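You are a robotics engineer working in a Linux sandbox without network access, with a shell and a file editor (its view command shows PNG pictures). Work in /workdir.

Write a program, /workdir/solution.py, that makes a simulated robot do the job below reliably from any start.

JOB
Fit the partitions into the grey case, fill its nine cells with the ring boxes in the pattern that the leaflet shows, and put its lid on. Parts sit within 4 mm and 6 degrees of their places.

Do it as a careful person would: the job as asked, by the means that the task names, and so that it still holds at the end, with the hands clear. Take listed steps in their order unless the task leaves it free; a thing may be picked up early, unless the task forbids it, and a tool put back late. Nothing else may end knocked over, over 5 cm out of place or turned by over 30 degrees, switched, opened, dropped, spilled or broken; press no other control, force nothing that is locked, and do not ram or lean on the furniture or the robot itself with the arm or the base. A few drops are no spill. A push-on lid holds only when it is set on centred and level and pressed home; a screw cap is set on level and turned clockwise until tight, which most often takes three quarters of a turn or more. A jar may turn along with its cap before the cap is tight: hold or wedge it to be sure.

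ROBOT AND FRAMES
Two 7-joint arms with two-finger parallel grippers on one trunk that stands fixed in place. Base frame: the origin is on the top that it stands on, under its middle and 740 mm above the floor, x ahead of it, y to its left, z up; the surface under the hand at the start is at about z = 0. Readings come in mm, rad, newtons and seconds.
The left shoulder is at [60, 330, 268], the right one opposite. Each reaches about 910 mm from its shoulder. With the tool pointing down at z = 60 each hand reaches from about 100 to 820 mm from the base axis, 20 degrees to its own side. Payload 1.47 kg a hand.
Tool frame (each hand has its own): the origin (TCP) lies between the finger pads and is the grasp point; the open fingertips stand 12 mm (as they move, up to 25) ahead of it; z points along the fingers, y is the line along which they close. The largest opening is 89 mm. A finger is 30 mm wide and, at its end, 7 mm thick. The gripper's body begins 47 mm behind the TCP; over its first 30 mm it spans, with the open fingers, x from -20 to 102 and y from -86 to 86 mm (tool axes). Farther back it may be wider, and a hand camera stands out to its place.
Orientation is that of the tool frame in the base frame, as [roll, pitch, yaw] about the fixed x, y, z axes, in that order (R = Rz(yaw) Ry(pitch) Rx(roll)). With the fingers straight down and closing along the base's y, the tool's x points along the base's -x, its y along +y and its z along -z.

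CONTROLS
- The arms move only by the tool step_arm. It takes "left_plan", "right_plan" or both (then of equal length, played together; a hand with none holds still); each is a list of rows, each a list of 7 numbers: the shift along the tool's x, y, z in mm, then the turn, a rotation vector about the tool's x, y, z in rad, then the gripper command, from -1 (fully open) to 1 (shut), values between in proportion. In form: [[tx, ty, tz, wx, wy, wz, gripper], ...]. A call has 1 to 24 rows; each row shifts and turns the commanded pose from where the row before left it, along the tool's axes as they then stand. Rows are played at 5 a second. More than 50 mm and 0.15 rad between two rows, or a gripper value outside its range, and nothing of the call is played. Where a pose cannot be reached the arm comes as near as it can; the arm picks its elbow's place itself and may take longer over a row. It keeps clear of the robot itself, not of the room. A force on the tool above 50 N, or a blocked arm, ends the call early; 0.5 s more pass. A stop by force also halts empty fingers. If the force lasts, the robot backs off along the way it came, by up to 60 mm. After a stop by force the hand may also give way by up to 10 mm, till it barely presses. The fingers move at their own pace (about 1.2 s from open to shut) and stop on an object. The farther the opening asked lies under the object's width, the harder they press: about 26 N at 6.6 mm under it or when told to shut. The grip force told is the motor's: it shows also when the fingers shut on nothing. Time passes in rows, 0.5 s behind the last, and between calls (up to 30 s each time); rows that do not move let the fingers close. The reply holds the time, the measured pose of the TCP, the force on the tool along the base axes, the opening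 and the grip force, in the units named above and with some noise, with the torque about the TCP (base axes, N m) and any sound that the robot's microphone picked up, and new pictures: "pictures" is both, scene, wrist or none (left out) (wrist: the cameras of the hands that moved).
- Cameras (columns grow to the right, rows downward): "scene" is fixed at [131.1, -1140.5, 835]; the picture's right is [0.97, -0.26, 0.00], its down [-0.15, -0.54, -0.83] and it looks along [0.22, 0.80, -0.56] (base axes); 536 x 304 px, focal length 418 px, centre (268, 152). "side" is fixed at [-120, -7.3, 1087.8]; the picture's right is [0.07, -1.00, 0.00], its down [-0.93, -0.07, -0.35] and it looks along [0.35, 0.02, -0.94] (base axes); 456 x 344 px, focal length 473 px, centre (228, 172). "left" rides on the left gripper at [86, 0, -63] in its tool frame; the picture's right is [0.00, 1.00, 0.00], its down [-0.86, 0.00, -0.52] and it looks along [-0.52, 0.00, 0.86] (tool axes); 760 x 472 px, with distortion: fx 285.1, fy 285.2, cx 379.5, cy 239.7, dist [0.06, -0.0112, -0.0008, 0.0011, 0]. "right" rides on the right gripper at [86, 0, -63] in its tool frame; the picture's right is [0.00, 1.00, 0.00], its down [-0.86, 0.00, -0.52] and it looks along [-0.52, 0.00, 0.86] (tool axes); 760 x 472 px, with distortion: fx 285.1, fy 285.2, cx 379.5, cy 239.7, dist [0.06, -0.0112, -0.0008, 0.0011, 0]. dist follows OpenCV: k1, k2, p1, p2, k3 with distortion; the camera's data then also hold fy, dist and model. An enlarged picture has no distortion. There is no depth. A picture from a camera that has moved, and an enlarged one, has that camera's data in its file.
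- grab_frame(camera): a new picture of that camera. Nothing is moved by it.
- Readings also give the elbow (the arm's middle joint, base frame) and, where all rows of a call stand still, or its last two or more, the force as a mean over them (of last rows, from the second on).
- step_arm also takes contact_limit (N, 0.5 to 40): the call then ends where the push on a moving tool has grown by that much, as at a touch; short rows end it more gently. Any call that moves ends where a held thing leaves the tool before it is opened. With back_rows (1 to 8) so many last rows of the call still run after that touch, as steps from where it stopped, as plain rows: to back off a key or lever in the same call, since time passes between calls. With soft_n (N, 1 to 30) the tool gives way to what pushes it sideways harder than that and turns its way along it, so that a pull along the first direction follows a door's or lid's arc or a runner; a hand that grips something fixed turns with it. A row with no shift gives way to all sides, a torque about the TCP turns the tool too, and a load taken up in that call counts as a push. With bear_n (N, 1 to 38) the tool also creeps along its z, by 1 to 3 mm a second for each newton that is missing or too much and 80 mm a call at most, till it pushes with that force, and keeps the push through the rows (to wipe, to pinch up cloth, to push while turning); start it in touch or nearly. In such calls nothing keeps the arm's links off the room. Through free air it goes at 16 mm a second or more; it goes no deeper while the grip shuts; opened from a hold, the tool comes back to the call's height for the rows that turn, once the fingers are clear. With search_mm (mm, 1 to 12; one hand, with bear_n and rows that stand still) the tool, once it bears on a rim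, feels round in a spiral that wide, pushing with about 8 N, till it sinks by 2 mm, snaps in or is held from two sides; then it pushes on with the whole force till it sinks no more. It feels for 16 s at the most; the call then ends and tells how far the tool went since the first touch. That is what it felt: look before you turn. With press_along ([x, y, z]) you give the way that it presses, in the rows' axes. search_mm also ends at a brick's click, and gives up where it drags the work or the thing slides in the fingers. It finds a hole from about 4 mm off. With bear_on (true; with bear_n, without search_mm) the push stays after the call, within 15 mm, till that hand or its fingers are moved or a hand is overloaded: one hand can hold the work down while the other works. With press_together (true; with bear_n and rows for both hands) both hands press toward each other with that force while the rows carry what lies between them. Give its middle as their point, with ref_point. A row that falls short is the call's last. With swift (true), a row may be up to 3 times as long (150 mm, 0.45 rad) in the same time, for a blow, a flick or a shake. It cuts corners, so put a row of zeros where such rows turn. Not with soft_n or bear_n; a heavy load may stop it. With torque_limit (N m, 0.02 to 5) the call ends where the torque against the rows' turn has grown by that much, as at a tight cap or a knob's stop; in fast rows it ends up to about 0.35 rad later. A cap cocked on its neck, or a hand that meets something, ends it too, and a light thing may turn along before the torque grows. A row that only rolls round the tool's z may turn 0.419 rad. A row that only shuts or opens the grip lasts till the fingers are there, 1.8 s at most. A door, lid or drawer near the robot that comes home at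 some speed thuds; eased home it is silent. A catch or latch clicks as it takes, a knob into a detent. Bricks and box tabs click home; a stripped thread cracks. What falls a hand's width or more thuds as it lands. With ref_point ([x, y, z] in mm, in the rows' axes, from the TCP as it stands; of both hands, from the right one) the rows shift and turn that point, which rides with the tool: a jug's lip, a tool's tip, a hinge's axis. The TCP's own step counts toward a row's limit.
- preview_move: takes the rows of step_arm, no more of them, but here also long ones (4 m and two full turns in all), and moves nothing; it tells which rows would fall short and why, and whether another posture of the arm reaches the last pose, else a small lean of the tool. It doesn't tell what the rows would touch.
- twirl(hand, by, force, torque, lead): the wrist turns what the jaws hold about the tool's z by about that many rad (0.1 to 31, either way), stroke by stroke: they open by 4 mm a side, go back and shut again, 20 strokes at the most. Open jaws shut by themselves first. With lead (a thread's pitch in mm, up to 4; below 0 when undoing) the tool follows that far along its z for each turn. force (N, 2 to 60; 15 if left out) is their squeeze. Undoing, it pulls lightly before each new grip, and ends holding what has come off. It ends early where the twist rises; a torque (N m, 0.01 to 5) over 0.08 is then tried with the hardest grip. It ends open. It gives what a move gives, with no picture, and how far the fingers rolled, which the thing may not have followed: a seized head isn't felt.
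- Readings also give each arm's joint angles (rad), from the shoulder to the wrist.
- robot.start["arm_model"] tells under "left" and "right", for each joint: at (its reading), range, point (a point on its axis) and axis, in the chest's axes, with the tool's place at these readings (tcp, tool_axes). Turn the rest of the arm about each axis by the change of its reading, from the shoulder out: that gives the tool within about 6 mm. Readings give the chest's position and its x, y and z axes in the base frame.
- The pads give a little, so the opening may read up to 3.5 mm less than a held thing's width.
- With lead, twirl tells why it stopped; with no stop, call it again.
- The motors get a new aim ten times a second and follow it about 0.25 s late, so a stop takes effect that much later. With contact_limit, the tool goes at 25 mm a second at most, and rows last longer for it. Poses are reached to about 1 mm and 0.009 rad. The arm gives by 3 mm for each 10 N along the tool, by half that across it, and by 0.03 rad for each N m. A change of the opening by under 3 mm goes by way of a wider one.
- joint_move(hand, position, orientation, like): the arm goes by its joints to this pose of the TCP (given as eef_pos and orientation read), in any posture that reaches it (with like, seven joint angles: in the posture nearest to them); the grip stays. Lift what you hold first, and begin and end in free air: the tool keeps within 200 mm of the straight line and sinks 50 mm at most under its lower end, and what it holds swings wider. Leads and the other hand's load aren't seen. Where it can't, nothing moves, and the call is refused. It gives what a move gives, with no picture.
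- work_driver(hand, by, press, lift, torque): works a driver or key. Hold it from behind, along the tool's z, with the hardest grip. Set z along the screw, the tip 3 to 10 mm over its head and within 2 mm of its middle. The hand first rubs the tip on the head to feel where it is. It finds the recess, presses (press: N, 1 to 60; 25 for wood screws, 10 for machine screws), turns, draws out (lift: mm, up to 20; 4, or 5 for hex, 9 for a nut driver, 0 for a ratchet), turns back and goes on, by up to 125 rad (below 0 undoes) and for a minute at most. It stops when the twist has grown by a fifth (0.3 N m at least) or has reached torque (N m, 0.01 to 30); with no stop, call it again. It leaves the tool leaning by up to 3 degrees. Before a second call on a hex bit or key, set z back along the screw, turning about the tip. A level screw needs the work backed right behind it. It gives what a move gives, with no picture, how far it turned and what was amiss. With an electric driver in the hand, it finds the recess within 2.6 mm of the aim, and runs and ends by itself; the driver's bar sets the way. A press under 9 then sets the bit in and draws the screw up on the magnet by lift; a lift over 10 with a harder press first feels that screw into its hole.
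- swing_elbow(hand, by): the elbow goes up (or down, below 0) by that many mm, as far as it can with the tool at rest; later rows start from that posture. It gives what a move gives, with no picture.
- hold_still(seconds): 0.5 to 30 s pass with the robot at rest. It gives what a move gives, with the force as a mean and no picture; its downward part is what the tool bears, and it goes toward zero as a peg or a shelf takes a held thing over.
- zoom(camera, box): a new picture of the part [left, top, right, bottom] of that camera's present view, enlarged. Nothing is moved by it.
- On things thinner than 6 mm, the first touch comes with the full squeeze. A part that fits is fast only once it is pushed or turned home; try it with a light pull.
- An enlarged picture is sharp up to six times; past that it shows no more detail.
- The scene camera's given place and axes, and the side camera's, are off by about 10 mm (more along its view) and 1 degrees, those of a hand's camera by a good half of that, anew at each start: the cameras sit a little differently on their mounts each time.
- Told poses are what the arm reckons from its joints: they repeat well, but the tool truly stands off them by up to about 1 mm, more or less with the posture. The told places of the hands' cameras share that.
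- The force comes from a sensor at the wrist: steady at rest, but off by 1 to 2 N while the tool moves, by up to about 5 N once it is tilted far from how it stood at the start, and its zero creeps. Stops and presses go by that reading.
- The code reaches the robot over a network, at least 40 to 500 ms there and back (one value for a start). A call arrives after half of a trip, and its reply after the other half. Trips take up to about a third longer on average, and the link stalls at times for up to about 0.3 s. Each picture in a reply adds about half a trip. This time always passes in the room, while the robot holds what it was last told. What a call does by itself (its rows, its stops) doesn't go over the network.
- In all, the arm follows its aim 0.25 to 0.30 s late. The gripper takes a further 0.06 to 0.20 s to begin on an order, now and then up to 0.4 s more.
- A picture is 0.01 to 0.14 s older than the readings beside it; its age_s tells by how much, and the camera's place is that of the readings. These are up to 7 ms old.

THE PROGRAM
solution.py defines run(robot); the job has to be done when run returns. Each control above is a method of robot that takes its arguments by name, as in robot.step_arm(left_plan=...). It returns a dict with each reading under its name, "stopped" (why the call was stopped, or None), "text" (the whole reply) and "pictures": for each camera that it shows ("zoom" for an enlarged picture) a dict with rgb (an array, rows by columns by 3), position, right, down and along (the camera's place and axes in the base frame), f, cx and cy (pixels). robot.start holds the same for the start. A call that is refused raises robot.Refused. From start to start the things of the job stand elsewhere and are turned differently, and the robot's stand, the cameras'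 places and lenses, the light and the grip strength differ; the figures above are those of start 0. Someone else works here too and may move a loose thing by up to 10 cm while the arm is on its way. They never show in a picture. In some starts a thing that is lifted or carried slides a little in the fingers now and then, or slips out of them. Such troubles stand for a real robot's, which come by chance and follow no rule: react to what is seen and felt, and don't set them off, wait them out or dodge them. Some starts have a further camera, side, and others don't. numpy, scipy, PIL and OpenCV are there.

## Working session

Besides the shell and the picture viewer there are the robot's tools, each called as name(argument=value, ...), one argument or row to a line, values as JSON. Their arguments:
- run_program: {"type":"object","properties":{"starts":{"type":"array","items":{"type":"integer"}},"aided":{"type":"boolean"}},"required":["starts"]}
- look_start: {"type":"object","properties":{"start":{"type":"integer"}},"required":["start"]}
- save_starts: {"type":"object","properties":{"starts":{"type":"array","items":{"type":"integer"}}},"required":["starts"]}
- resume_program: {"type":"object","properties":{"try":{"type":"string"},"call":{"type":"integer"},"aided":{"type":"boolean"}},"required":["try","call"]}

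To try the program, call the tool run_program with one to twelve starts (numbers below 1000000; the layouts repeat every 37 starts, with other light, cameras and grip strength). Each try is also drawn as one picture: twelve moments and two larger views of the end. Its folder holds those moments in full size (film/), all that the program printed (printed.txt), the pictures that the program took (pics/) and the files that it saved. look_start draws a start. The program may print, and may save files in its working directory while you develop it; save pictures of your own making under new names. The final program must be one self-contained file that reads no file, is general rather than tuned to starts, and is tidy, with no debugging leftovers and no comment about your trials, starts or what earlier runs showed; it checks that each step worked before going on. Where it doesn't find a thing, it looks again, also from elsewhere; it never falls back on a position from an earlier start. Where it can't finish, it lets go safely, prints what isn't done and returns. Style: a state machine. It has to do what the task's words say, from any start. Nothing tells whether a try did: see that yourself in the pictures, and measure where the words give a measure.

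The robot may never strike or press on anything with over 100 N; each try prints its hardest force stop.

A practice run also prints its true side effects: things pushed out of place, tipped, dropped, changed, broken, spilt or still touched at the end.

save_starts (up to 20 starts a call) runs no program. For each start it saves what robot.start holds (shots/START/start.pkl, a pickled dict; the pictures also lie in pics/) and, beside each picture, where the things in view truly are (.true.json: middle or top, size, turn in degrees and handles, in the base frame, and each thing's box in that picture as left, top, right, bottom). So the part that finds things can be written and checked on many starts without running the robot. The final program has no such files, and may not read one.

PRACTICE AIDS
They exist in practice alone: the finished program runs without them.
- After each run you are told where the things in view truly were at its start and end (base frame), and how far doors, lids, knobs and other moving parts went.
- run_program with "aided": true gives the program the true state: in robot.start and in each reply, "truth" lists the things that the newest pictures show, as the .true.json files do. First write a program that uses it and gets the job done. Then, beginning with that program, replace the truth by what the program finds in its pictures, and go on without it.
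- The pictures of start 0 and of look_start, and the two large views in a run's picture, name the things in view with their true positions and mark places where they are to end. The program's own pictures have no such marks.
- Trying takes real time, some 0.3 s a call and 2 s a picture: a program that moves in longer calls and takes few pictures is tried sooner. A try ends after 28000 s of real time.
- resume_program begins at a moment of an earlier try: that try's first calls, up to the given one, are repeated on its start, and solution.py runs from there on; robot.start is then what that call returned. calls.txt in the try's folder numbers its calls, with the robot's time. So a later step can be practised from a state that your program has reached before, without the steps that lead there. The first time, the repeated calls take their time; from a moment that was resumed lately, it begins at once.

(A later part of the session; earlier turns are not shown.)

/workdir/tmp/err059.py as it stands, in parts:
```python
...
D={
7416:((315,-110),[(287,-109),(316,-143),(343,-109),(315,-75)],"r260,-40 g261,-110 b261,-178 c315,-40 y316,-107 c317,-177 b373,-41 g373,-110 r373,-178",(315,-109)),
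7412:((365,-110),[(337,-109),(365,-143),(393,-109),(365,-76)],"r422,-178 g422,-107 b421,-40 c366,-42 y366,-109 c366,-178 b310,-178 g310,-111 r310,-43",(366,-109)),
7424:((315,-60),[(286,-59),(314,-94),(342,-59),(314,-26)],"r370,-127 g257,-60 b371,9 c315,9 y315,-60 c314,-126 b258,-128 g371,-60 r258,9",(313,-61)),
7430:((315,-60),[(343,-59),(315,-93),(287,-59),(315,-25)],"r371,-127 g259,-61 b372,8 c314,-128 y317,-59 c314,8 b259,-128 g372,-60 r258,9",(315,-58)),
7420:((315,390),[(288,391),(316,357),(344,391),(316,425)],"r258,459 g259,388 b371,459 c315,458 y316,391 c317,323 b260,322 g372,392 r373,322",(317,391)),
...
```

View /workdir/runs/060_start37019/film.png

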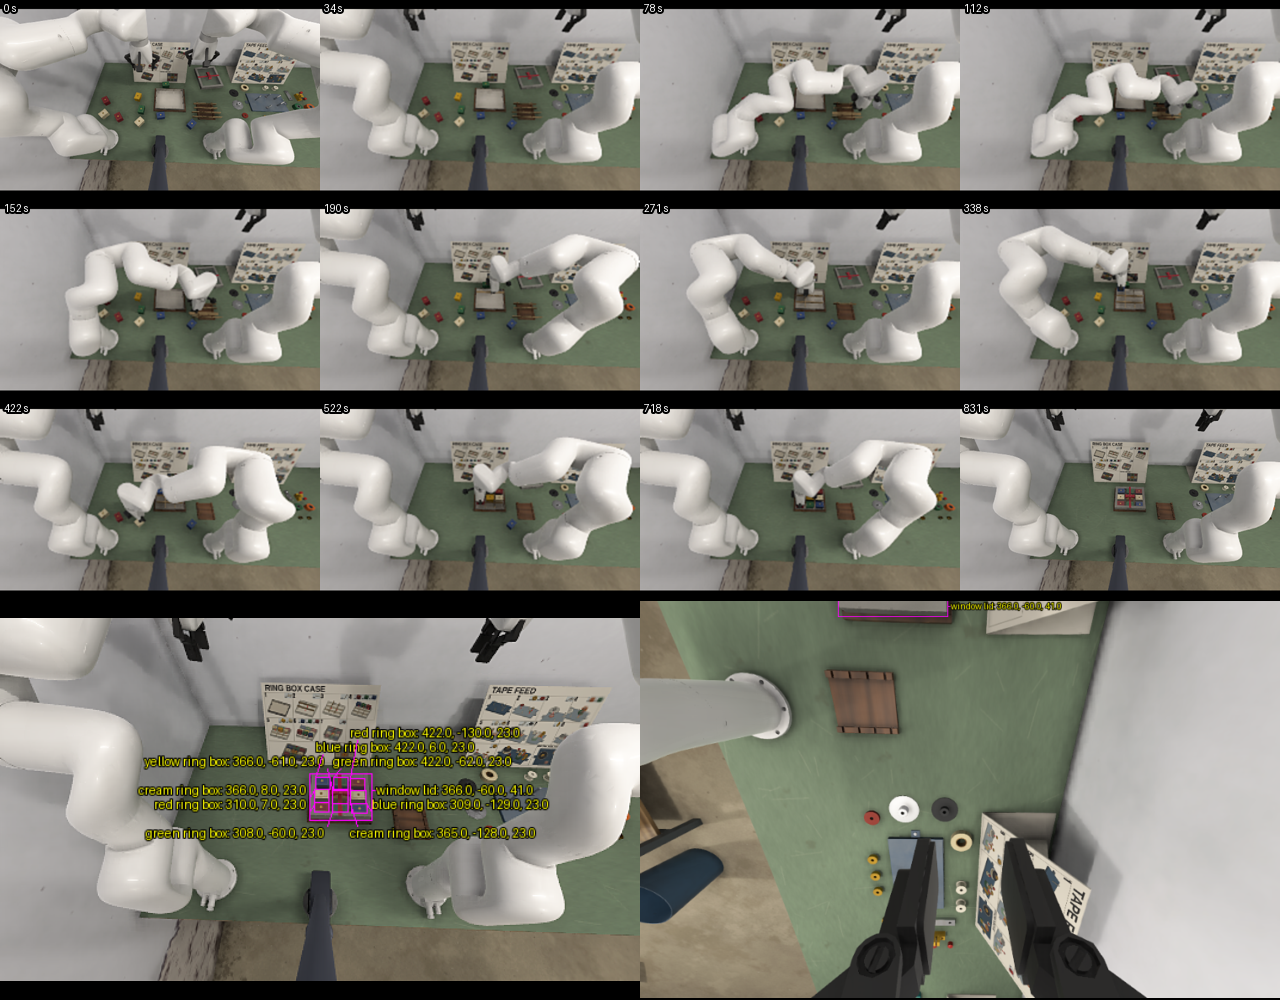

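run_program(
  starts=[481233,90412,650877,123456,777001,31415,271828,564210,908172,44449,200300,815003],
)

```text
start 481233: the program ran to its end; ended at 740 s after 437 calls; force stops 0; side effects: none; picture: runs/061_start481233/film.png
truly, at the start (base frame, mm): long partition middle [229.0, -315.0, 17.0], turned -90.0 degrees; short partition middle [297.0, -315.0, 17.0], turned -90.0 degrees; long partition middle [263.0, -315.0, 17.0], turned -90.0 degrees; short partition middle [331.0, -315.0, 17.0], turned -90.0 degrees; red ring box middle [150.0, 155.0, 20.0], turned -176.0 degrees; green ring box middle [195.0, 64.0, 20.0], turned -72.0 degrees; blue ring box middle [457.0, 319.0, 20.0], turned 113.0 degrees; cream ring box middle [305.0, 339.0, 20.0], turned 132.0 degrees; yellow ring box middle [294.0, 181.0, 20.0], turned 58.0 degrees; cream ring box middle [425.0, 175.0, 20.0], turned 78.0 degrees; blue ring box middle [203.0, 315.0, 20.0], turned 16.0 degrees; green ring box middle [153.0, -27.0, 20.0], turned -55.0 degrees; red ring box middle [273.0, 98.0, 20.0], turned 145.0 degrees; window lid middle [510.0, -353.0, 24.0], turned -149.0 degrees; case leaflet middle [625.0, 16.0, 133.0], turned -88.0 degrees; trade case middle [365.0, -60.0, 13.0], turned -90.0 degrees
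truly, at the end (base frame, mm): long partition middle [336.0, -60.0, 14.0], turned -90.0 degrees; short partition middle [364.0, -25.0, 14.0], turned 0.0 degrees; long partition middle [392.0, -59.0, 14.0], turned -90.0 degrees; short partition middle [364.0, -93.0, 14.0], turned 0.0 degrees; red ring box middle [307.0, 8.0, 23.0], turned 90.0 degrees; green ring box middle [420.0, -59.0, 23.0], turned -90.0 degrees; blue ring box middle [422.0, 10.0, 23.0], turned 90.0 degrees; cream ring box middle [364.0, -130.0, 23.0], turned 90.0 degrees; yellow ring box middle [363.0, -59.0, 23.0], turned 90.0 degrees; cream ring box middle [363.0, 10.0, 23.0], turned 90.0 degrees; blue ring box middle [307.0, -128.0, 23.0], turned -90.0 degrees; green ring box middle [308.0, -58.0, 23.0], turned -90.0 degrees; red ring box middle [421.0, -127.0, 23.0], turned 90.0 degrees; window lid middle [363.0, -58.0, 41.0], turned -90.0 degrees
verify: the blue ring box does not sit right
verify: the cream ring box does not sit right
reach: the fingers did not get down to the blue ring box
verify: the cream ring box does not sit right
reach: the fingers did not get down to the blue ring box
verify: the cream ring box does not sit right
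verify: the cream ring box does not sit right
The case is packed and its lid is on.

start 90412: the program ran to its end; ended at 548 s after 298 calls; force stops 0; side effects: none; picture: runs/061_start90412/film.png
truly, at the start (base frame, mm): long partition middle [179.0, -265.0, 17.0], turned -90.0 degrees; short partition middle [247.0, -265.0, 17.0], turned -90.0 degrees; long partition middle [213.0, -265.0, 17.0], turned -90.0 degrees; short partition middle [281.0, -265.0, 17.0], turned -90.0 degrees; red ring box middle [145.0, -25.0, 20.0], turned 164.0 degrees; green ring box middle [242.0, 423.0, 20.0], turned -22.0 degrees; blue ring box middle [140.0, 118.0, 20.0], turned -70.0 degrees; cream ring box middle [353.0, 449.0, 20.0], turned 177.0 degrees; yellow ring box middle [400.0, 177.0, 20.0], turned -38.0 degrees; cream ring box middle [380.0, 301.0, 20.0], turned -60.0 degrees; blue ring box middle [295.0, 193.0, 20.0], turned 6.0 degrees; green ring box middle [226.0, 241.0, 20.0], turned -99.0 degrees; red ring box middle [224.0, 340.0, 20.0], turned 103.0 degrees; window lid middle [515.0, -326.0, 24.0], turned 158.0 degrees; case leaflet middle [574.0, 54.0, 133.0], turned -90.0 degrees; trade case middle [315.0, -10.0, 13.0], turned -90.0 degrees
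truly, at the end (base frame, mm): long partition middle [286.0, -9.0, 14.0], turned -90.0 degrees; short partition middle [314.0, -43.0, 14.0], turned 0.0 degrees; long partition middle [342.0, -9.0, 14.0], turned -90.0 degrees; short partition middle [314.0, 25.0, 14.0], turned 0.0 degrees; red ring box middle [371.0, -77.0, 23.0], turned 90.0 degrees; green ring box middle [260.0, -9.0, 23.0], turned -91.0 degrees; blue ring box middle [259.0, -77.0, 23.0], turned -90.0 degrees; cream ring box middle [315.0, -78.0, 23.0], turned 90.0 degrees; yellow ring box middle [316.0, -7.0, 23.0], turned -90.0 degrees; cream ring box middle [314.0, 57.0, 23.0], turned -90.0 degrees; blue ring box middle [371.0, 59.0, 23.0], turned -90.0 degrees; green ring box middle [372.0, -9.0, 23.0], turned -90.0 degrees; red ring box middle [259.0, 59.0, 23.0], turned 90.0 degrees; window lid middle [314.0, -10.0, 41.0], turned -90.0 degrees
carry: stopped (left hand): the held thing left the tool; the commanded pose is now the measured one
reach: the blue ring box is no longer between the fingers
approach: the blue ring box is not where it was
grasp: the blue ring box is not between the fingers
The case is packed and its lid is on.

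start 650877: the program ran to its end; ended at 845 s after 486 calls; force stops 0; side effects: none; picture: runs/061_start650877/film.png
truly, at the start (base frame, mm): long partition middle [229.0, -315.0, 17.0], turned -90.0 degrees; short partition middle [297.0, -315.0, 17.0], turned -90.0 degrees; long partition middle [263.0, -315.0, 17.0], turned -90.0 degrees; short partition middle [331.0, -315.0, 17.0], turned -90.0 degrees; red ring box middle [309.0, 202.0, 20.0], turned 37.0 degrees; green ring box middle [105.0, 163.0, 20.0], turned -55.0 degrees; blue ring box middle [211.0, -66.0, 20.0], turned -112.0 degrees; cream ring box middle [390.0, 229.0, 20.0], turned -174.0 degrees; yellow ring box middle [395.0, 98.0, 20.0], turned -63.0 degrees; cream ring box middle [305.0, 325.0, 20.0], turned -79.0 degrees; blue ring box middle [125.0, -41.0, 20.0], turned 162.0 degrees; green ring box middle [477.0, 291.0, 20.0], turned 74.0 degrees; red ring box middle [240.0, 114.0, 20.0], turned -80.0 degrees; window lid middle [569.0, -373.0, 24.0], turned -49.0 degrees; case leaflet middle [593.0, 9.0, 133.0], turned -87.0 degrees; keeper disc middle [445.0, -565.0, 8.0], turned -90.0 degrees
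truly, at the end (base frame, mm): long partition middle [337.0, -60.0, 14.0], turned -90.0 degrees; short partition middle [365.0, -26.0, 14.0], turned 0.0 degrees; long partition middle [393.0, -60.0, 14.0], turned -90.0 degrees; short partition middle [365.0, -94.0, 14.0], turned 0.0 degrees; red ring box middle [309.0, 11.0, 23.0], turned -90.0 degrees; green ring box middle [311.0, -61.0, 23.0], turned -91.0 degrees; blue ring box middle [423.0, 8.0, 23.0], turned -90.0 degrees; cream ring box middle [364.0, 9.0, 23.0], turned 90.0 degrees; yellow ring box middle [366.0, -59.0, 23.0], turned -90.0 degrees; cream ring box middle [366.0, -128.0, 23.0], turned -90.0 degrees; blue ring box middle [311.0, -129.0, 23.0], turned 90.0 degrees; green ring box middle [423.0, -60.0, 23.0], turned 90.0 degrees; red ring box middle [422.0, -128.0, 23.0], turned -90.0 degrees; window lid middle [366.0, -59.0, 41.0], turned 90.0 degrees
carry: stopped (right hand): the held thing left the tool; the commanded pose is now the measured one
carry: stopped (right hand): the held thing left the tool; the commanded pose is now the measured one
verify: the red ring box does not sit right
grasp: the lid is not between the fingers
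carry: stopped (right hand): the held thing left the tool; the commanded pose is now the measured one
The case is packed and its lid is on.

start 123456: the program ran to its end; ended at 538 s after 291 calls; force stops 0; side effects: none; picture: runs/061_start123456/film.png
truly, at the start (base frame, mm): long partition middle [179.0, -315.0, 17.0], turned -90.0 degrees; short partition middle [247.0, -315.0, 17.0], turned -90.0 degrees; long partition middle [213.0, -315.0, 17.0], turned -90.0 degrees; short partition middle [281.0, -315.0, 17.0], turned -90.0 degrees; red ring box middle [353.0, 174.0, 20.0], turned 170.0 degrees; green ring box middle [110.0, 228.0, 20.0], turned -145.0 degrees; blue ring box middle [132.0, -151.0, 20.0], turned -170.0 degrees; cream ring box middle [402.0, 356.0, 20.0], turned 130.0 degrees; yellow ring box middle [394.0, 104.0, 20.0], turned 28.0 degrees; cream ring box middle [262.0, 284.0, 20.0], turned -2.0 degrees; blue ring box middle [267.0, 383.0, 20.0], turned -21.0 degrees; green ring box middle [143.0, -58.0, 20.0], turned 39.0 degrees; red ring box middle [229.0, 130.0, 20.0], turned 125.0 degrees; window lid middle [454.0, -333.0, 24.0], turned -162.0 degrees; case leaflet middle [565.0, 78.0, 133.0], turned -89.0 degrees; trade case middle [315.0, -60.0, 13.0], turned -90.0 degrees
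truly, at the end (base frame, mm): long partition middle [288.0, -61.0, 14.0], turned 90.0 degrees; short partition middle [316.0, -95.0, 14.0], turned 0.0 degrees; long partition middle [344.0, -61.0, 14.0], turned -90.0 degrees; short partition middle [315.0, -27.0, 14.0], turned 0.0 degrees; red ring box middle [371.0, -129.0, 23.0], turned 90.0 degrees; green ring box middle [258.0, -62.0, 23.0], turned -90.0 degrees; blue ring box middle [371.0, 7.0, 23.0], turned -90.0 degrees; cream ring box middle [316.0, 8.0, 23.0], turned 90.0 degrees; yellow ring box middle [314.0, -60.0, 23.0], turned 90.0 degrees; cream ring box middle [315.0, -129.0, 23.0], turned -90.0 degrees; blue ring box middle [258.0, -129.0, 23.0], turned -90.0 degrees; green ring box middle [371.0, -61.0, 23.0], turned 90.0 degrees; red ring box middle [259.0, 6.0, 23.0], turned 90.0 degrees; window lid middle [315.0, -60.0, 41.0], turned -90.0 degrees
grasp: the lid is not between the fingers
recover: the lid is not between the fingers
The case is packed and its lid is on.

start 777001: the program ran to its end; ended at 676 s after 314 calls; force stops 0; side effects: none; picture: runs/061_start777001/film.png
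truly, at the start (base frame, mm): long partition middle [229.0, -315.0, 17.0], turned -90.0 degrees; short partition middle [297.0, -304.0, 17.0], turned -90.0 degrees; long partition middle [263.0, -315.0, 17.0], turned -90.0 degrees; short partition middle [331.0, -315.0, 17.0], turned -90.0 degrees; red ring box middle [251.0, 162.0, 20.0], turned -152.0 degrees; green ring box middle [289.0, 252.0, 20.0], turned -148.0 degrees; blue ring box middle [217.0, -137.0, 20.0], turned -74.0 degrees; cream ring box middle [381.0, 139.0, 20.0], turned 34.0 degrees; yellow ring box middle [158.0, -51.0, 20.0], turned -95.0 degrees; cream ring box middle [162.0, 155.0, 20.0], turned -167.0 degrees; blue ring box middle [461.0, 344.0, 20.0], turned 26.0 degrees; green ring box middle [122.0, 223.0, 20.0], turned 165.0 degrees; red ring box middle [426.0, 264.0, 20.0], turned -80.0 degrees; window lid middle [513.0, -370.0, 24.0], turned 81.0 degrees; case leaflet middle [611.0, 17.0, 133.0], turned -92.0 degrees; trade case middle [365.0, -60.0, 13.0], turned -90.0 degrees
truly, at the end (base frame, mm): long partition middle [338.0, -61.0, 14.0], turned -90.0 degrees; short partition middle [365.0, -27.0, 14.0], turned 0.0 degrees; long partition middle [393.0, -61.0, 14.0], turned -90.0 degrees; short partition middle [365.0, -95.0, 14.0], turned 0.0 degrees; red ring box middle [423.0, -127.0, 23.0], turned 90.0 degrees; green ring box middle [310.0, -62.0, 23.0], turned -89.0 degrees; blue ring box middle [309.0, -130.0, 23.0], turned -90.0 degrees; cream ring box middle [367.0, 8.0, 23.0], turned 90.0 degrees; yellow ring box middle [365.0, -60.0, 23.0], turned -90.0 degrees; cream ring box middle [367.0, -128.0, 23.0], turned 90.0 degrees; blue ring box middle [423.0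, 7.0, 23.0], turned -90.0 degrees; green ring box middle [422.0, -58.0, 23.0], turned -90.0 degrees; red ring box middle [309.0, 7.0, 23.0], turned -90.0 degrees; window lid middle [366.0, -60.0, 41.0], turned 90.0 degrees
reach: the green ring box is no longer between the fingers
approach: the green ring box is not where it was
verify: the green ring box does not sit right
The case is packed and its lid is on.

start 31415: the program ran to its end; ended at 439 s after 261 calls; force stops 0; side effects: none; picture: runs/061_start31415/film.png
truly, at the start (base frame, mm): long partition middle [229.0, -365.0, 17.0], turned -90.0 degrees; short partition middle [297.0, -365.0, 17.0], turned -90.0 degrees; long partition middle [263.0, -365.0, 17.0], turned -90.0 degrees; short partition middle [331.0, -365.0, 17.0], turned -90.0 degrees; red ring box middle [229.0, 102.0, 20.0], turned -167.0 degrees; green ring box middle [146.0, 170.0, 20.0], turned -140.0 degrees; blue ring box middle [393.0, 115.0, 20.0], turned -63.0 degrees; cream ring box middle [351.0, 280.0, 20.0], turned -172.0 degrees; yellow ring box middle [277.0, 210.0, 20.0], turned -176.0 degrees; cream ring box middle [377.0, 196.0, 20.0], turned 0.0 degrees; blue ring box middle [216.0, -6.0, 20.0], turned 93.0 degrees; green ring box middle [207.0, -120.0, 20.0], turned 10.0 degrees; red ring box middle [472.0, 146.0, 20.0], turned -8.0 degrees; window lid middle [570.0, -385.0, 24.0], turned -26.0 degrees; case leaflet middle [625.0, -23.0, 133.0], turned -90.0 degrees; trade case middle [365.0, -110.0, 13.0], turned -90.0 degrees
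truly, at the end (base frame, mm): long partition middle [337.0, -110.0, 14.0], turned -90.0 degrees; short partition middle [365.0, -145.0, 14.0], turned 0.0 degrees; long partition middle [393.0, -110.0, 14.0], turned -90.0 degrees; short partition middle [365.0, -77.0, 14.0], turned 0.0 degrees; red ring box middle [422.0, -179.0, 23.0], turned 90.0 degrees; green ring box middle [421.0, -112.0, 23.0], turned 90.0 degrees; blue ring box middle [420.0, -42.0, 23.0], turned -90.0 degrees; cream ring box middle [365.0, -180.0, 23.0], turned 90.0 degrees; yellow ring box middle [366.0, -112.0, 23.0], turned 90.0 degrees; cream ring box middle [363.0, -44.0, 23.0], turned -90.0 degrees; blue ring box middle [309.0, -179.0, 23.0], turned 90.0 degrees; green ring box middle [309.0, -110.0, 23.0], turned 90.0 degrees; red ring box middle [308.0, -43.0, 23.0], turned -90.0 degrees; window lid middle [364.0, -112.0, 41.0], turned 90.0 degrees
verify: the cream ring box does not sit right
The case is packed and its lid is on.

start 271828: the program ran to its end; ended at 599 s after 332 calls; force stops 0; side effects: none; picture: runs/061_start271828/film.png
truly, at the start (base frame, mm): long partition middle [229.0, -315.0, 17.0], turned -90.0 degrees; short partition middle [297.0, -315.0, 17.0], turned -90.0 degrees; long partition middle [263.0, -315.0, 17.0], turned -90.0 degrees; short partition middle [331.0, -315.0, 17.0], turned -90.0 degrees; red ring box middle [470.0, 104.0, 20.0], turned -97.0 degrees; green ring box middle [310.0, 130.0, 20.0], turned 98.0 degrees; blue ring box middle [170.0, -146.0, 20.0], turned -48.0 degrees; cream ring box middle [213.0, 305.0, 20.0], turned -173.0 degrees; yellow ring box middle [109.0, 132.0, 20.0], turned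 -73.0 degrees; cream ring box middle [516.0, 328.0, 20.0], turned 58.0 degrees; blue ring box middle [388.0, 250.0, 20.0], turned 3.0 degrees; green ring box middle [248.0, 202.0, 20.0], turned 174.0 degrees; red ring box middle [191.0, 67.0, 20.0], turned 122.0 degrees; window lid middle [525.0, -377.0, 24.0], turned -170.0 degrees; keeper disc middle [445.0, -565.0, 8.0], turned -90.0 degrees; case leaflet middle [627.0, 22.0, 133.0], turned -89.0 degrees
truly, at the end (base frame, mm): long partition middle [337.0, -60.0, 14.0], turned -90.0 degrees; short partition middle [365.0, -26.0, 14.0], turned 0.0 degrees; long partition middle [394.0, -60.0, 14.0], turned -90.0 degrees; short partition middle [365.0, -94.0, 14.0], turned 0.0 degrees; red ring box middle [422.0, -128.0, 23.0], turned -90.0 degrees; green ring box middle [422.0, -60.0, 23.0], turned 90.0 degrees; blue ring box middle [310.0, -128.0, 23.0], turned -90.0 degrees; cream ring box middle [363.0, -129.0, 23.0], turned 90.0 degrees; yellow ring box middle [366.0, -59.0, 23.0], turned -90.0 degrees; cream ring box middle [366.0, 10.0, 23.0], turned 90.0 degrees; blue ring box middle [422.0, 8.0, 23.0], turned -90.0 degrees; green ring box middle [309.0, -60.0, 23.0], turned 90.0 degrees; red ring box middle [310.0, 8.0, 23.0], turned 90.0 degrees; window lid middle [366.0, -59.0, 41.0], turned -90.0 degrees
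approach: the blue ring box is not where it was
The case is packed and its lid is on.

start 564210: the program ran to its end; ended at 483 s after 259 calls; force stops 0; side effects: none; picture: runs/061_start564210/film.png
truly, at the start (base frame, mm): long partition middle [229.0, -315.0, 17.0], turned -90.0 degrees; short partition middle [297.0, -315.0, 17.0], turned -90.0 degrees; long partition middle [263.0, -315.0, 17.0], turned -90.0 degrees; short partition middle [331.0, -315.0, 17.0], turned -90.0 degrees; red ring box middle [281.0, 425.0, 20.0], turned 163.0 degrees; green ring box middle [460.0, 236.0, 20.0], turned -138.0 degrees; blue ring box middle [216.0, 113.0, 20.0], turned -23.0 degrees; cream ring box middle [265.0, 317.0, 20.0], turned -60.0 degrees; yellow ring box middle [365.0, 137.0, 20.0], turned -133.0 degrees; cream ring box middle [204.0, -81.0, 20.0], turned -142.0 degrees; blue ring box middle [472.0, 101.0, 20.0], turned -37.0 degrees; green ring box middle [110.0, 79.0, 20.0], turned 33.0 degrees; red ring box middle [406.0, 359.0, 20.0], turned 30.0 degrees; window lid middle [534.0, -371.0, 24.0], turned -169.0 degrees; trade case middle [365.0, -60.0, 13.0], turned -90.0 degrees; case leaflet middle [626.0, 18.0, 133.0], turned -90.0 degrees
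truly, at the end (base frame, mm): long partition middle [337.0, -60.0, 14.0], turned -90.0 degrees; short partition middle [366.0, -26.0, 14.0], turned 0.0 degrees; long partition middle [393.0, -60.0, 14.0], turned -90.0 degrees; short partition middle [365.0, -94.0, 14.0], turned 0.0 degrees; red ring box middle [310.0, 8.0, 23.0], turned 90.0 degrees; green ring box middle [422.0, -60.0, 23.0], turned -90.0 degrees; blue ring box middle [310.0, -128.0, 23.0], turned -90.0 degrees; cream ring box middle [367.0, -128.0, 23.0], turned -90.0 degrees; yellow ring box middle [367.0, -61.0, 23.0], turned 89.0 degrees; cream ring box middle [366.0, 9.0, 23.0], turned -90.0 degrees; blue ring box middle [423.0, 8.0, 23.0], turned -90.0 degrees; green ring box middle [310.0, -57.0, 23.0], turned 89.0 degrees; red ring box middle [423.0, -129.0, 23.0], turned -90.0 degrees; window lid middle [367.0, -59.0, 41.0], turned -90.0 degrees
reach: the fingers did not get down to the green ring box
approach: the green ring box is not where it was
The case is packed and its lid is on.

start 908172: the program ran to its end; ended at 685 s after 353 calls; force stops 0; side effects: none; picture: runs/061_start908172/film.png
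truly, at the start (base frame, mm): long partition middle [229.0, -115.0, 17.0], turned -90.0 degrees; short partition middle [297.0, -115.0, 17.0], turned -90.0 degrees; long partition middle [263.0, -115.0, 17.0], turned -90.0 degrees; short partition middle [331.0, -115.0, 17.0], turned -90.0 degrees; red ring box middle [276.0, 353.0, 20.0], turned -65.0 degrees; green ring box middle [323.0, 476.0, 20.0], turned -77.0 degrees; blue ring box middle [394.0, 573.0, 20.0], turned -173.0 degrees; cream ring box middle [202.0, 198.0, 20.0], turned -52.0 degrees; yellow ring box middle [584.0, 537.0, 20.0], turned -144.0 degrees; cream ring box middle [292.0, 571.0, 20.0], turned -154.0 degrees; blue ring box middle [110.0, 462.0, 20.0], turned -76.0 degrees; green ring box middle [120.0, 203.0, 20.0], turned -141.0 degrees; red ring box middle [402.0, 319.0, 20.0], turned -89.0 degrees; window lid middle [520.0, -139.0, 24.0], turned -100.0 degrees; trade case middle [365.0, 140.0, 13.0], turned -90.0 degrees; case leaflet middle [585.0, 266.0, 133.0], turned -86.0 degrees
truly, at the end (base frame, mm): long partition middle [394.0, 140.0, 14.0], turned -90.0 degrees; short partition middle [366.0, 174.0, 14.0], turned 0.0 degrees; long partition middle [338.0, 140.0, 14.0], turned -90.0 degrees; short partition middle [366.0, 106.0, 14.0], turned 0.0 degrees; red ring box middle [308.0, 209.0, 23.0], turned -90.0 degrees; green ring box middle [423.0, 138.0, 23.0], turned -90.0 degrees; blue ring box middle [422.0, 209.0, 23.0], turned 90.0 degrees; cream ring box middle [367.0, 73.0, 23.0], turned -90.0 degrees; yellow ring box middle [367.0, 140.0, 23.0], turned 90.0 degrees; cream ring box middle [367.0, 207.0, 23.0], turned 90.0 degrees; blue ring box middle [310.0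, 71.0, 23.0], turned 90.0 degrees; green ring box middle [311.0, 139.0, 23.0], turned -90.0 degrees; red ring box middle [423.0, 71.0, 23.0], turned -90.0 degrees; window lid middle [367.0, 140.0, 41.0], turned -90.0 degrees; case leaflet middle [585.0, 266.0, 133.0], turned -86.0 degrees
grasp: the long partition is not between the fingers
grasp: the long partition is not between the fingers
verify: the green ring box does not sit right
The case is packed and its lid is on.

start 44449: the program ran to its end; ended at 522 s after 266 calls; force stops 0; side effects: none; picture: runs/061_start44449/film.png
truly, at the start (base frame, mm): long partition middle [229.0, -365.0, 17.0], turned -90.0 degrees; short partition middle [297.0, -365.0, 17.0], turned -90.0 degrees; long partition middle [263.0, -365.0, 17.0], turned -90.0 degrees; short partition middle [330.0, -357.0, 17.0], turned -90.0 degrees; red ring box middle [224.0, 170.0, 20.0], turned 179.0 degrees; green ring box middle [440.0, 251.0, 20.0], turned -159.0 degrees; blue ring box middle [265.0, 52.0, 20.0], turned -164.0 degrees; cream ring box middle [356.0, 181.0, 20.0], turned -145.0 degrees; yellow ring box middle [345.0, 95.0, 20.0], turned 8.0 degrees; cream ring box middle [121.0, 243.0, 20.0], turned -179.0 degrees; blue ring box middle [122.0, -44.0, 20.0], turned -61.0 degrees; green ring box middle [206.0, -146.0, 20.0], turned -134.0 degrees; red ring box middle [399.0, 326.0, 20.0], turned 81.0 degrees; window lid middle [530.0, -424.0, 24.0], turned -63.0 degrees; case leaflet middle [588.0, -36.0, 133.0], turned -84.0 degrees; trade case middle [365.0, -110.0, 13.0], turned -90.0 degrees
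truly, at the end (base frame, mm): long partition middle [336.0, -109.0, 14.0], turned -90.0 degrees; short partition middle [365.0, -143.0, 14.0], turned 0.0 degrees; long partition middle [393.0, -109.0, 14.0], turned -90.0 degrees; short partition middle [364.0, -75.0, 14.0], turned 0.0 degrees; red ring box middle [420.0, -176.0, 23.0], turned 90.0 degrees; green ring box middle [421.0, -109.0, 23.0], turned 90.0 degrees; blue ring box middle [421.0, -41.0, 23.0], turned 90.0 degrees; cream ring box middle [366.0, -42.0, 23.0], turned -90.0 degrees; yellow ring box middle [366.0, -110.0, 23.0], turned -90.0 degrees; cream ring box middle [363.0, -176.0, 23.0], turned -90.0 degrees; blue ring box middle [309.0, -178.0, 23.0], turned -90.0 degrees; green ring box middle [310.0, -110.0, 23.0], turned -90.0 degrees; red ring box middle [309.0, -42.0, 23.0], turned 90.0 degrees; window lid middle [365.0, -108.0, 41.0], turned -90.0 degrees
reach: the blue ring box is no longer between the fingers
approach: the blue ring box is not where it was
The case is packed and its lid is on.

start 200300: the program ran to its end; ended at 597 s after 321 calls; force stops 0; side effects: none; picture: runs/061_start200300/film.png
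truly, at the start (base frame, mm): long partition middle [229.0, -315.0, 17.0], turned -90.0 degrees; short partition middle [297.0, -315.0, 17.0], turned -90.0 degrees; long partition middle [263.0, -315.0, 17.0], turned -90.0 degrees; short partition middle [331.0, -315.0, 17.0], turned -90.0 degrees; red ring box middle [206.0, 288.0, 20.0], turned -146.0 degrees; green ring box middle [266.0, 140.0, 20.0], turned 173.0 degrees; blue ring box middle [172.0, -202.0, 20.0], turned -44.0 degrees; cream ring box middle [177.0, 142.0, 20.0], turned -41.0 degrees; yellow ring box middle [371.0, 176.0, 20.0], turned 166.0 degrees; cream ring box middle [225.0, 394.0, 20.0], turned 139.0 degrees; blue ring box middle [226.0, 3.0, 20.0], turned -80.0 degrees; green ring box middle [489.0, -29.0, 20.0], turned -82.0 degrees; red ring box middle [330.0, 407.0, 20.0], turned 35.0 degrees; window lid middle [587.0, -382.0, 24.0], turned -171.0 degrees; trade case middle [365.0, -60.0, 13.0], turned -90.0 degrees; case leaflet middle [624.0, 20.0, 133.0], turned -90.0 degrees
truly, at the end (base frame, mm): long partition middle [337.0, -60.0, 14.0], turned -90.0 degrees; short partition middle [366.0, -26.0, 14.0], turned 0.0 degrees; long partition middle [394.0, -60.0, 14.0], turned -90.0 degrees; short partition middle [365.0, -94.0, 14.0], turned 0.0 degrees; red ring box middle [311.0, 7.0, 23.0], turned -90.0 degrees; green ring box middle [423.0, -61.0, 23.0], turned 90.0 degrees; blue ring box middle [311.0, -128.0, 23.0], turned -90.0 degrees; cream ring box middle [367.0, 10.0, 23.0], turned -90.0 degrees; yellow ring box middle [366.0, -61.0, 23.0], turned 90.0 degrees; cream ring box middle [367.0, -128.0, 23.0], turned -90.0 degrees; blue ring box middle [422.0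, 8.0, 23.0], turned -90.0 degrees; green ring box middle [308.0, -59.0, 23.0], turned -90.0 degrees; red ring box middle [422.0, -126.0, 23.0], turned -90.0 degrees; window lid middle [366.0, -59.0, 41.0], turned -90.0 degrees
verify: the blue ring box does not sit right
verify: the green ring box does not sit right
verify: the red ring box does not sit right
The case is packed and its lid is on.

start 815003: the program ran to its end; ended at 459 s after 270 calls; force stops 0; side effects: none; picture: runs/061_start815003/film.png
truly, at the start (base frame, mm): long partition middle [229.0, -315.0, 17.0], turned -90.0 degrees; short partition middle [297.0, -315.0, 17.0], turned -90.0 degrees; long partition middle [263.0, -315.0, 17.0], turned -90.0 degrees; short partition middle [331.0, -315.0, 17.0], turned -90.0 degrees; red ring box middle [591.0, 320.0, 20.0], turned -23.0 degrees; green ring box middle [377.0, 229.0, 20.0], turned -56.0 degrees; blue ring box middle [171.0, 319.0, 20.0], turned 69.0 degrees; cream ring box middle [468.0, 209.0, 20.0], turned -144.0 degrees; yellow ring box middle [477.0, 122.0, 20.0], turned -94.0 degrees; cream ring box middle [171.0, 73.0, 20.0], turned -121.0 degrees; blue ring box middle [189.0, -62.0, 20.0], turned -28.0 degrees; green ring box middle [361.0, 129.0, 20.0], turned 31.0 degrees; red ring box middle [231.0, 168.0, 20.0], turned 94.0 degrees; window lid middle [521.0, -383.0, 24.0], turned -175.0 degrees; trade case middle [365.0, -60.0, 13.0], turned -90.0 degrees; case leaflet middle [625.0, 7.0, 133.0], turned -90.0 degrees
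truly, at the end (base frame, mm): long partition middle [337.0, -60.0, 14.0], turned -90.0 degrees; short partition middle [364.0, -25.0, 14.0], turned 0.0 degrees; long partition middle [393.0, -59.0, 14.0], turned -90.0 degrees; short partition middle [365.0, -93.0, 14.0], turned 0.0 degrees; red ring box middle [422.0, -127.0, 23.0], turned -90.0 degrees; green ring box middle [422.0, -60.0, 23.0], turned -90.0 degrees; blue ring box middle [308.0, -128.0, 23.0], turned 90.0 degrees; cream ring box middle [366.0, 10.0, 23.0], turned -90.0 degrees; yellow ring box middle [364.0, -59.0, 23.0], turned -90.0 degrees; cream ring box middle [365.0, -126.0, 23.0], turned -90.0 degrees; blue ring box middle [421.0, 9.0, 23.0], turned -90.0 degrees; green ring box middle [309.0, -60.0, 23.0], turned -91.0 degrees; red ring box middle [309.0, 8.0, 23.0], turned 90.0 degrees; window lid middle [364.0, -60.0, 41.0], turned -90.0 degrees
The case is packed and its lid is on.
```

```bash
cd /workdir && cat > tmp/err061.py <<'E'
import numpy as np, re
exec(open('tmp/err060.py').read().split("allv={}")[0])
D.update({
481233:((365,-60),[(336,-60),(364,-25),(392,-59),(364,-93)],"r307,8 g420,-59 b422,10 c364,-130 y363,-59 c363,10 b307,-128 g308,-58 r421,-127",(363,-58)),
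90412:((315,-10),[(286,-9),(314,-43),(342,-9),(314,25)],"r371,-77 g260,-9 b259,-77 c315,-78 y316,-7 c314,57 b371,59 g372,-9 r259,59",(314,-10)),
650877:((365,-60),[(337,-60),(365,-26),(393,-60),(365,-94)],"r309,11 g311,-61 b423,8 c364,9 y366,-59 c366,-128 b311,-129 g423,-60 r422,-128",(366,-59)),
123456:((315,-60),[(288,-61),(316,-95),(344,-61),(315,-27)],"r371,-129 g258,-62 b371,7 c316,8 y314,-60 c315,-129 b258,-129 g371,-61 r259,6",(315,-60)),
777001:((365,-60),[(338,-61),(365,-27),(393,-61),(365,-95)],"r423,-127 g310,-62 b309,-130 c367,8 y365,-60 c367,-128 b423,7 g422,-58 r309,7",(366,-60)),
31415:((365,-110),[(337,-110),(365,-145),(393,-110),(365,-77)],"r422,-179 g421,-112 b420,-42 c365,-180 y366,-112 c363,-44 b309,-179 g309,-110 r308,-43",(364,-112)),
271828:((365,-60),[(337,-60),(365,-26),(394,-60),(365,-94)],"r422,-128 g422,-60 b310,-128 c363,-129 y366,-59 c366,10 b422,8 g309,-60 r310,8",(366,-59)),
564210:((365,-60),[(337,-60),(366,-26),(393,-60),(365,-94)],"r310,8 g422,-60 b310,-128 c367,-128 y367,-61 c366,9 b423,8 g310,-57 r423,-129",(367,-59)),
908172:((365,140),[(394,140),(366,174),(338,140),(366,106)],"r308,209 g423,138 b422,209 c367,73 y367,140 c367,207 b310,71 g311,139 r423,71",(367,140)),
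44449:((365,-110),[(336,-109),(365,-143),(393,-109),(364,-75)],"r420,-176 g421,-109 b421,-41 c366,-42 y366,-110 c363,-176 b309,-178 g310,-110 r309,-42",(365,-108)),
200300:((365,-60),[(337,-60),(366,-26),(394,-60),(365,-94)],"r311,7 g423,-61 b311,-128 c367,10 y366,-61 c367,-128 b422,8 g308,-59 r422,-126",(366,-59)),
815003:((365,-60),[(337,-60),(364,-25),(393,-59),(365,-93)],"r422,-127 g422,-60 b308,-128 c366,10 y364,-59 c365,-126 b421,9 g309,-60 r309,8",(364,-60))})
for s,(c0,parts,boxes,lid) in list(D.items())[24:]:
    c=np.mean(parts,0)
    out=[]
    for k,cc in enumerate((c,np.array(c0,float))):
        grid={};errs=[]
        for b in boxes.split():
            p=np.array(eval(b[1:]),float)-cc
            ij=np.round(p/[56,68]); errs.append((np.linalg.norm(p-ij*[56,68]),b,tuple((p-ij*[56,68]).tolist()))); grid[tuple(ij)]=b[0]
        out.append(max(errs))
    pat="/".join("".join(grid[(i,j)] for j in (1,0,-1)) for i in (1,0,-1))
    print(s,"box max %.1f %s %s| vs nominal %.1f"%(*out[0],out[1][0]),"lid %.1f"%np.linalg.norm(lid-c),pat)
E
python tmp/err061.py; sed -n 1,200p src/j_boxes.py
```

```text
481233 box max 2.8 c364,-130 (0.0, -2.75)| vs nominal 2.8 lid 1.6 bgr/cyc/rgb
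90412 box max 2.8 y316,-7 (2.0, 2.0)| vs nominal 3.2 lid 1.0 bgr/cyc/rgb
650877 box max 3.0 r309,11 (0.0, 3.0)| vs nominal 3.0 lid 1.4 bgr/cyc/rgb
123456 box max 2.0 y314,-60 (-1.75, 1.0)| vs nominal 2.2 lid 1.2 bgr/cyc/rgb
777001 box max 3.1 g422,-58 (0.75, 3.0)| vs nominal 2.2 lid 1.2 bgr/cyc/rgb
31415 box max 2.5 c363,-44 (-2.0, -1.5)| vs nominal 2.8 lid 1.8 bgr/cyc/rgb
271828 box max 2.5 c363,-129 (-2.25, -1.0)| vs nominal 2.2 lid 1.2 bgr/cyc/rgb
564210 box max 3.1 g310,-57 (0.75, 3.0)| vs nominal 3.2 lid 2.0 bgr/cyc/rgb
908172 box max 2.2 r308,209 (-2.0, 1.0)| vs nominal 2.8 lid 1.0 bgr/cyc/rgb
44449 box max 1.8 y366,-110 (1.5, -1.0)| vs nominal 2.8 lid 1.1 bgr/cyc/rgb
200300 box max 2.5 c367,10 (1.5, 2.0)| vs nominal 2.8 lid 1.1 bgr/cyc/rgb
815003 box max 1.8 c366,10 (1.25, 1.25)| vs nominal 2.2 lid 1.1 bgr/cyc/rgb


# ---------------------------------------------------------------- finding ring boxes

PRINT_FRAME = 21.5, 14.5
PRINT_DIAMOND = np.array([(5.8, 0, 20), (0, 6.8, 20), (-5.8, 0, 20), (0, -6.8, 20)])


def ink(colour):
    """A cue that is high on the print: gold on the dark boxes, brown on the pale ones."""
    return mix(-0.5, -0.5, 0) if colour in ("cream", "yellow") else mix(0.5, 0.5, 0)


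def box_print(colour, scale=1.0):
    frame = ring(rectangle(*PRINT_FRAME, HALF["box"][2]) * scale, ink(colour), spacing=3.5, thin=True)
    return frame + ring(PRINT_DIAMOND * scale, ink(colour), spacing=2.0)


def fit_held_box(view, colour, start, loose):
    """The pose of a box between the fingers, which squeeze it a little, by its outline and its print; or None."""
    scale, pressed = np.ones(3), np.abs(view.tool[:3, 1] @ start[:3, :2]).argmax()
    scale[pressed] = np.clip(view.width / (2 * HALF["box"][pressed]), 0.95, 1)
    border = functools.partial(outline, (HALF["box"] - (0.5, 0.5, 0)) * scale, of(colour))

    def model(eye):
        return border(eye) + box_print(colour, scale) * int(eye[2] - HALF["box"][2] > 0.2 * np.linalg.norm(eye))

    fit = Fit([view], model, Fit([view], border, start, loose, (22, 10)).pose, loose, (5, 3, 2))
    return fit.pose if fit.quality(25, within=2) > 0.5 else None


def box_colour(view, place):
    angles = np.linspace(0, 2 * math.pi, 24, endpoint=False)
    around = np.column_stack([10.5 * np.cos(angles), 10.5 * np.sin(angles), np.full(24, HALF["box"][2])])
    colours, clear = view.sample(apply(place, around))
    if clear.mean() < 0.5:
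        return None
    middle = np.median(colours[clear], 0)
    return max(BOX_COLOURS, key=lambda colour: share(middle, colour, *["grey"] * (colour == "cream")))


def diamonds(view, sheet, top):
    """Small spots that are lighter or darker than the even ground round them, at the height top."""
    level, = sheet.layers([view], top, lambda rgb: np.log(rgb[..., 0] + rgb[..., 1] + 20))
    radius = np.linalg.norm(Sheet((0, 0, 0), 12, sheet.step).points, axis=2)
    spot, band = (1.0 * mask / mask.sum() for mask in (radius < 3.5, (radius > 8.5) & (radius < 12)))
    ground = cv2.filter2D(level, -1, band)
    rough = np.sqrt(np.abs(cv2.filter2D(level * level, -1, band) - ground * ground))
    score = (np.abs(cv2.filter2D(level, -1, spot) - ground) - 1.5 * rough) * (ground > 3)
    for row, column in sheet.peaks(score, 0.08, 25)[:40]:
        near = slice(max(0, row - 5), row + 6), slice(max(0, column - 5), column + 6)
        weights = np.abs(level[near] - ground[row, column])
        weights = np.maximum(weights - 0.5 * weights.max(), 0)[..., None]
        yield (sheet.points[near] * weights).sum((0, 1)) / weights.sum() + UP * top


def find_boxes(view, sheet, level):
    """Upright boxes with their middle near that level: a diamond, and round it the printed frame at some turn and height."""
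    boxes, top = [], level + HALF["box"][2]
    yaws, heights = np.radians(np.arange(0, 180, 3)), top + np.array([0, -7, 7, 15, 24])
    frame = np.array([np.vstack([edge.points + shift * edge.out for edge in box_print("red")[:4]])
                      for shift in (0, -2.5, 2.5)]) * (1, 1, 0)
    turned = np.einsum("yij,lpj->lypi", turns(2, yaws), frame)
    for spot in diamonds(view, sheet, top):
        colour = box_colour(view, pose(spot - UP * HALF["box"][2]))
        if colour is None:
            continue
        tops = np.array([place_on_level(view, pose(spot), z) for z in heights])
        colours, clear = view.sample(turned[:, None] + tops[:, None, None])
        on, inside, outside = ink(colour)(colours)
        score = (np.clip(on - np.maximum(inside, outside), 0, 12) * clear.all(0)).mean(2)
        height, turn = np.unravel_index(score.argmax(), score.shape)
        if score.max() > 2:
            start = flat_pose(*tops[height] - UP * HALF["box"][2], yaws[turn])
            fit = Fit([view], lambda eye: box_print(colour), start, (4, 4, 8, 0.03, 0.03, 0.1), (4, 3, 2))
            if fit.quality(36) > 0.7:
                boxes.append(Part("box", fit.pose, colour))
    return boxes
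```

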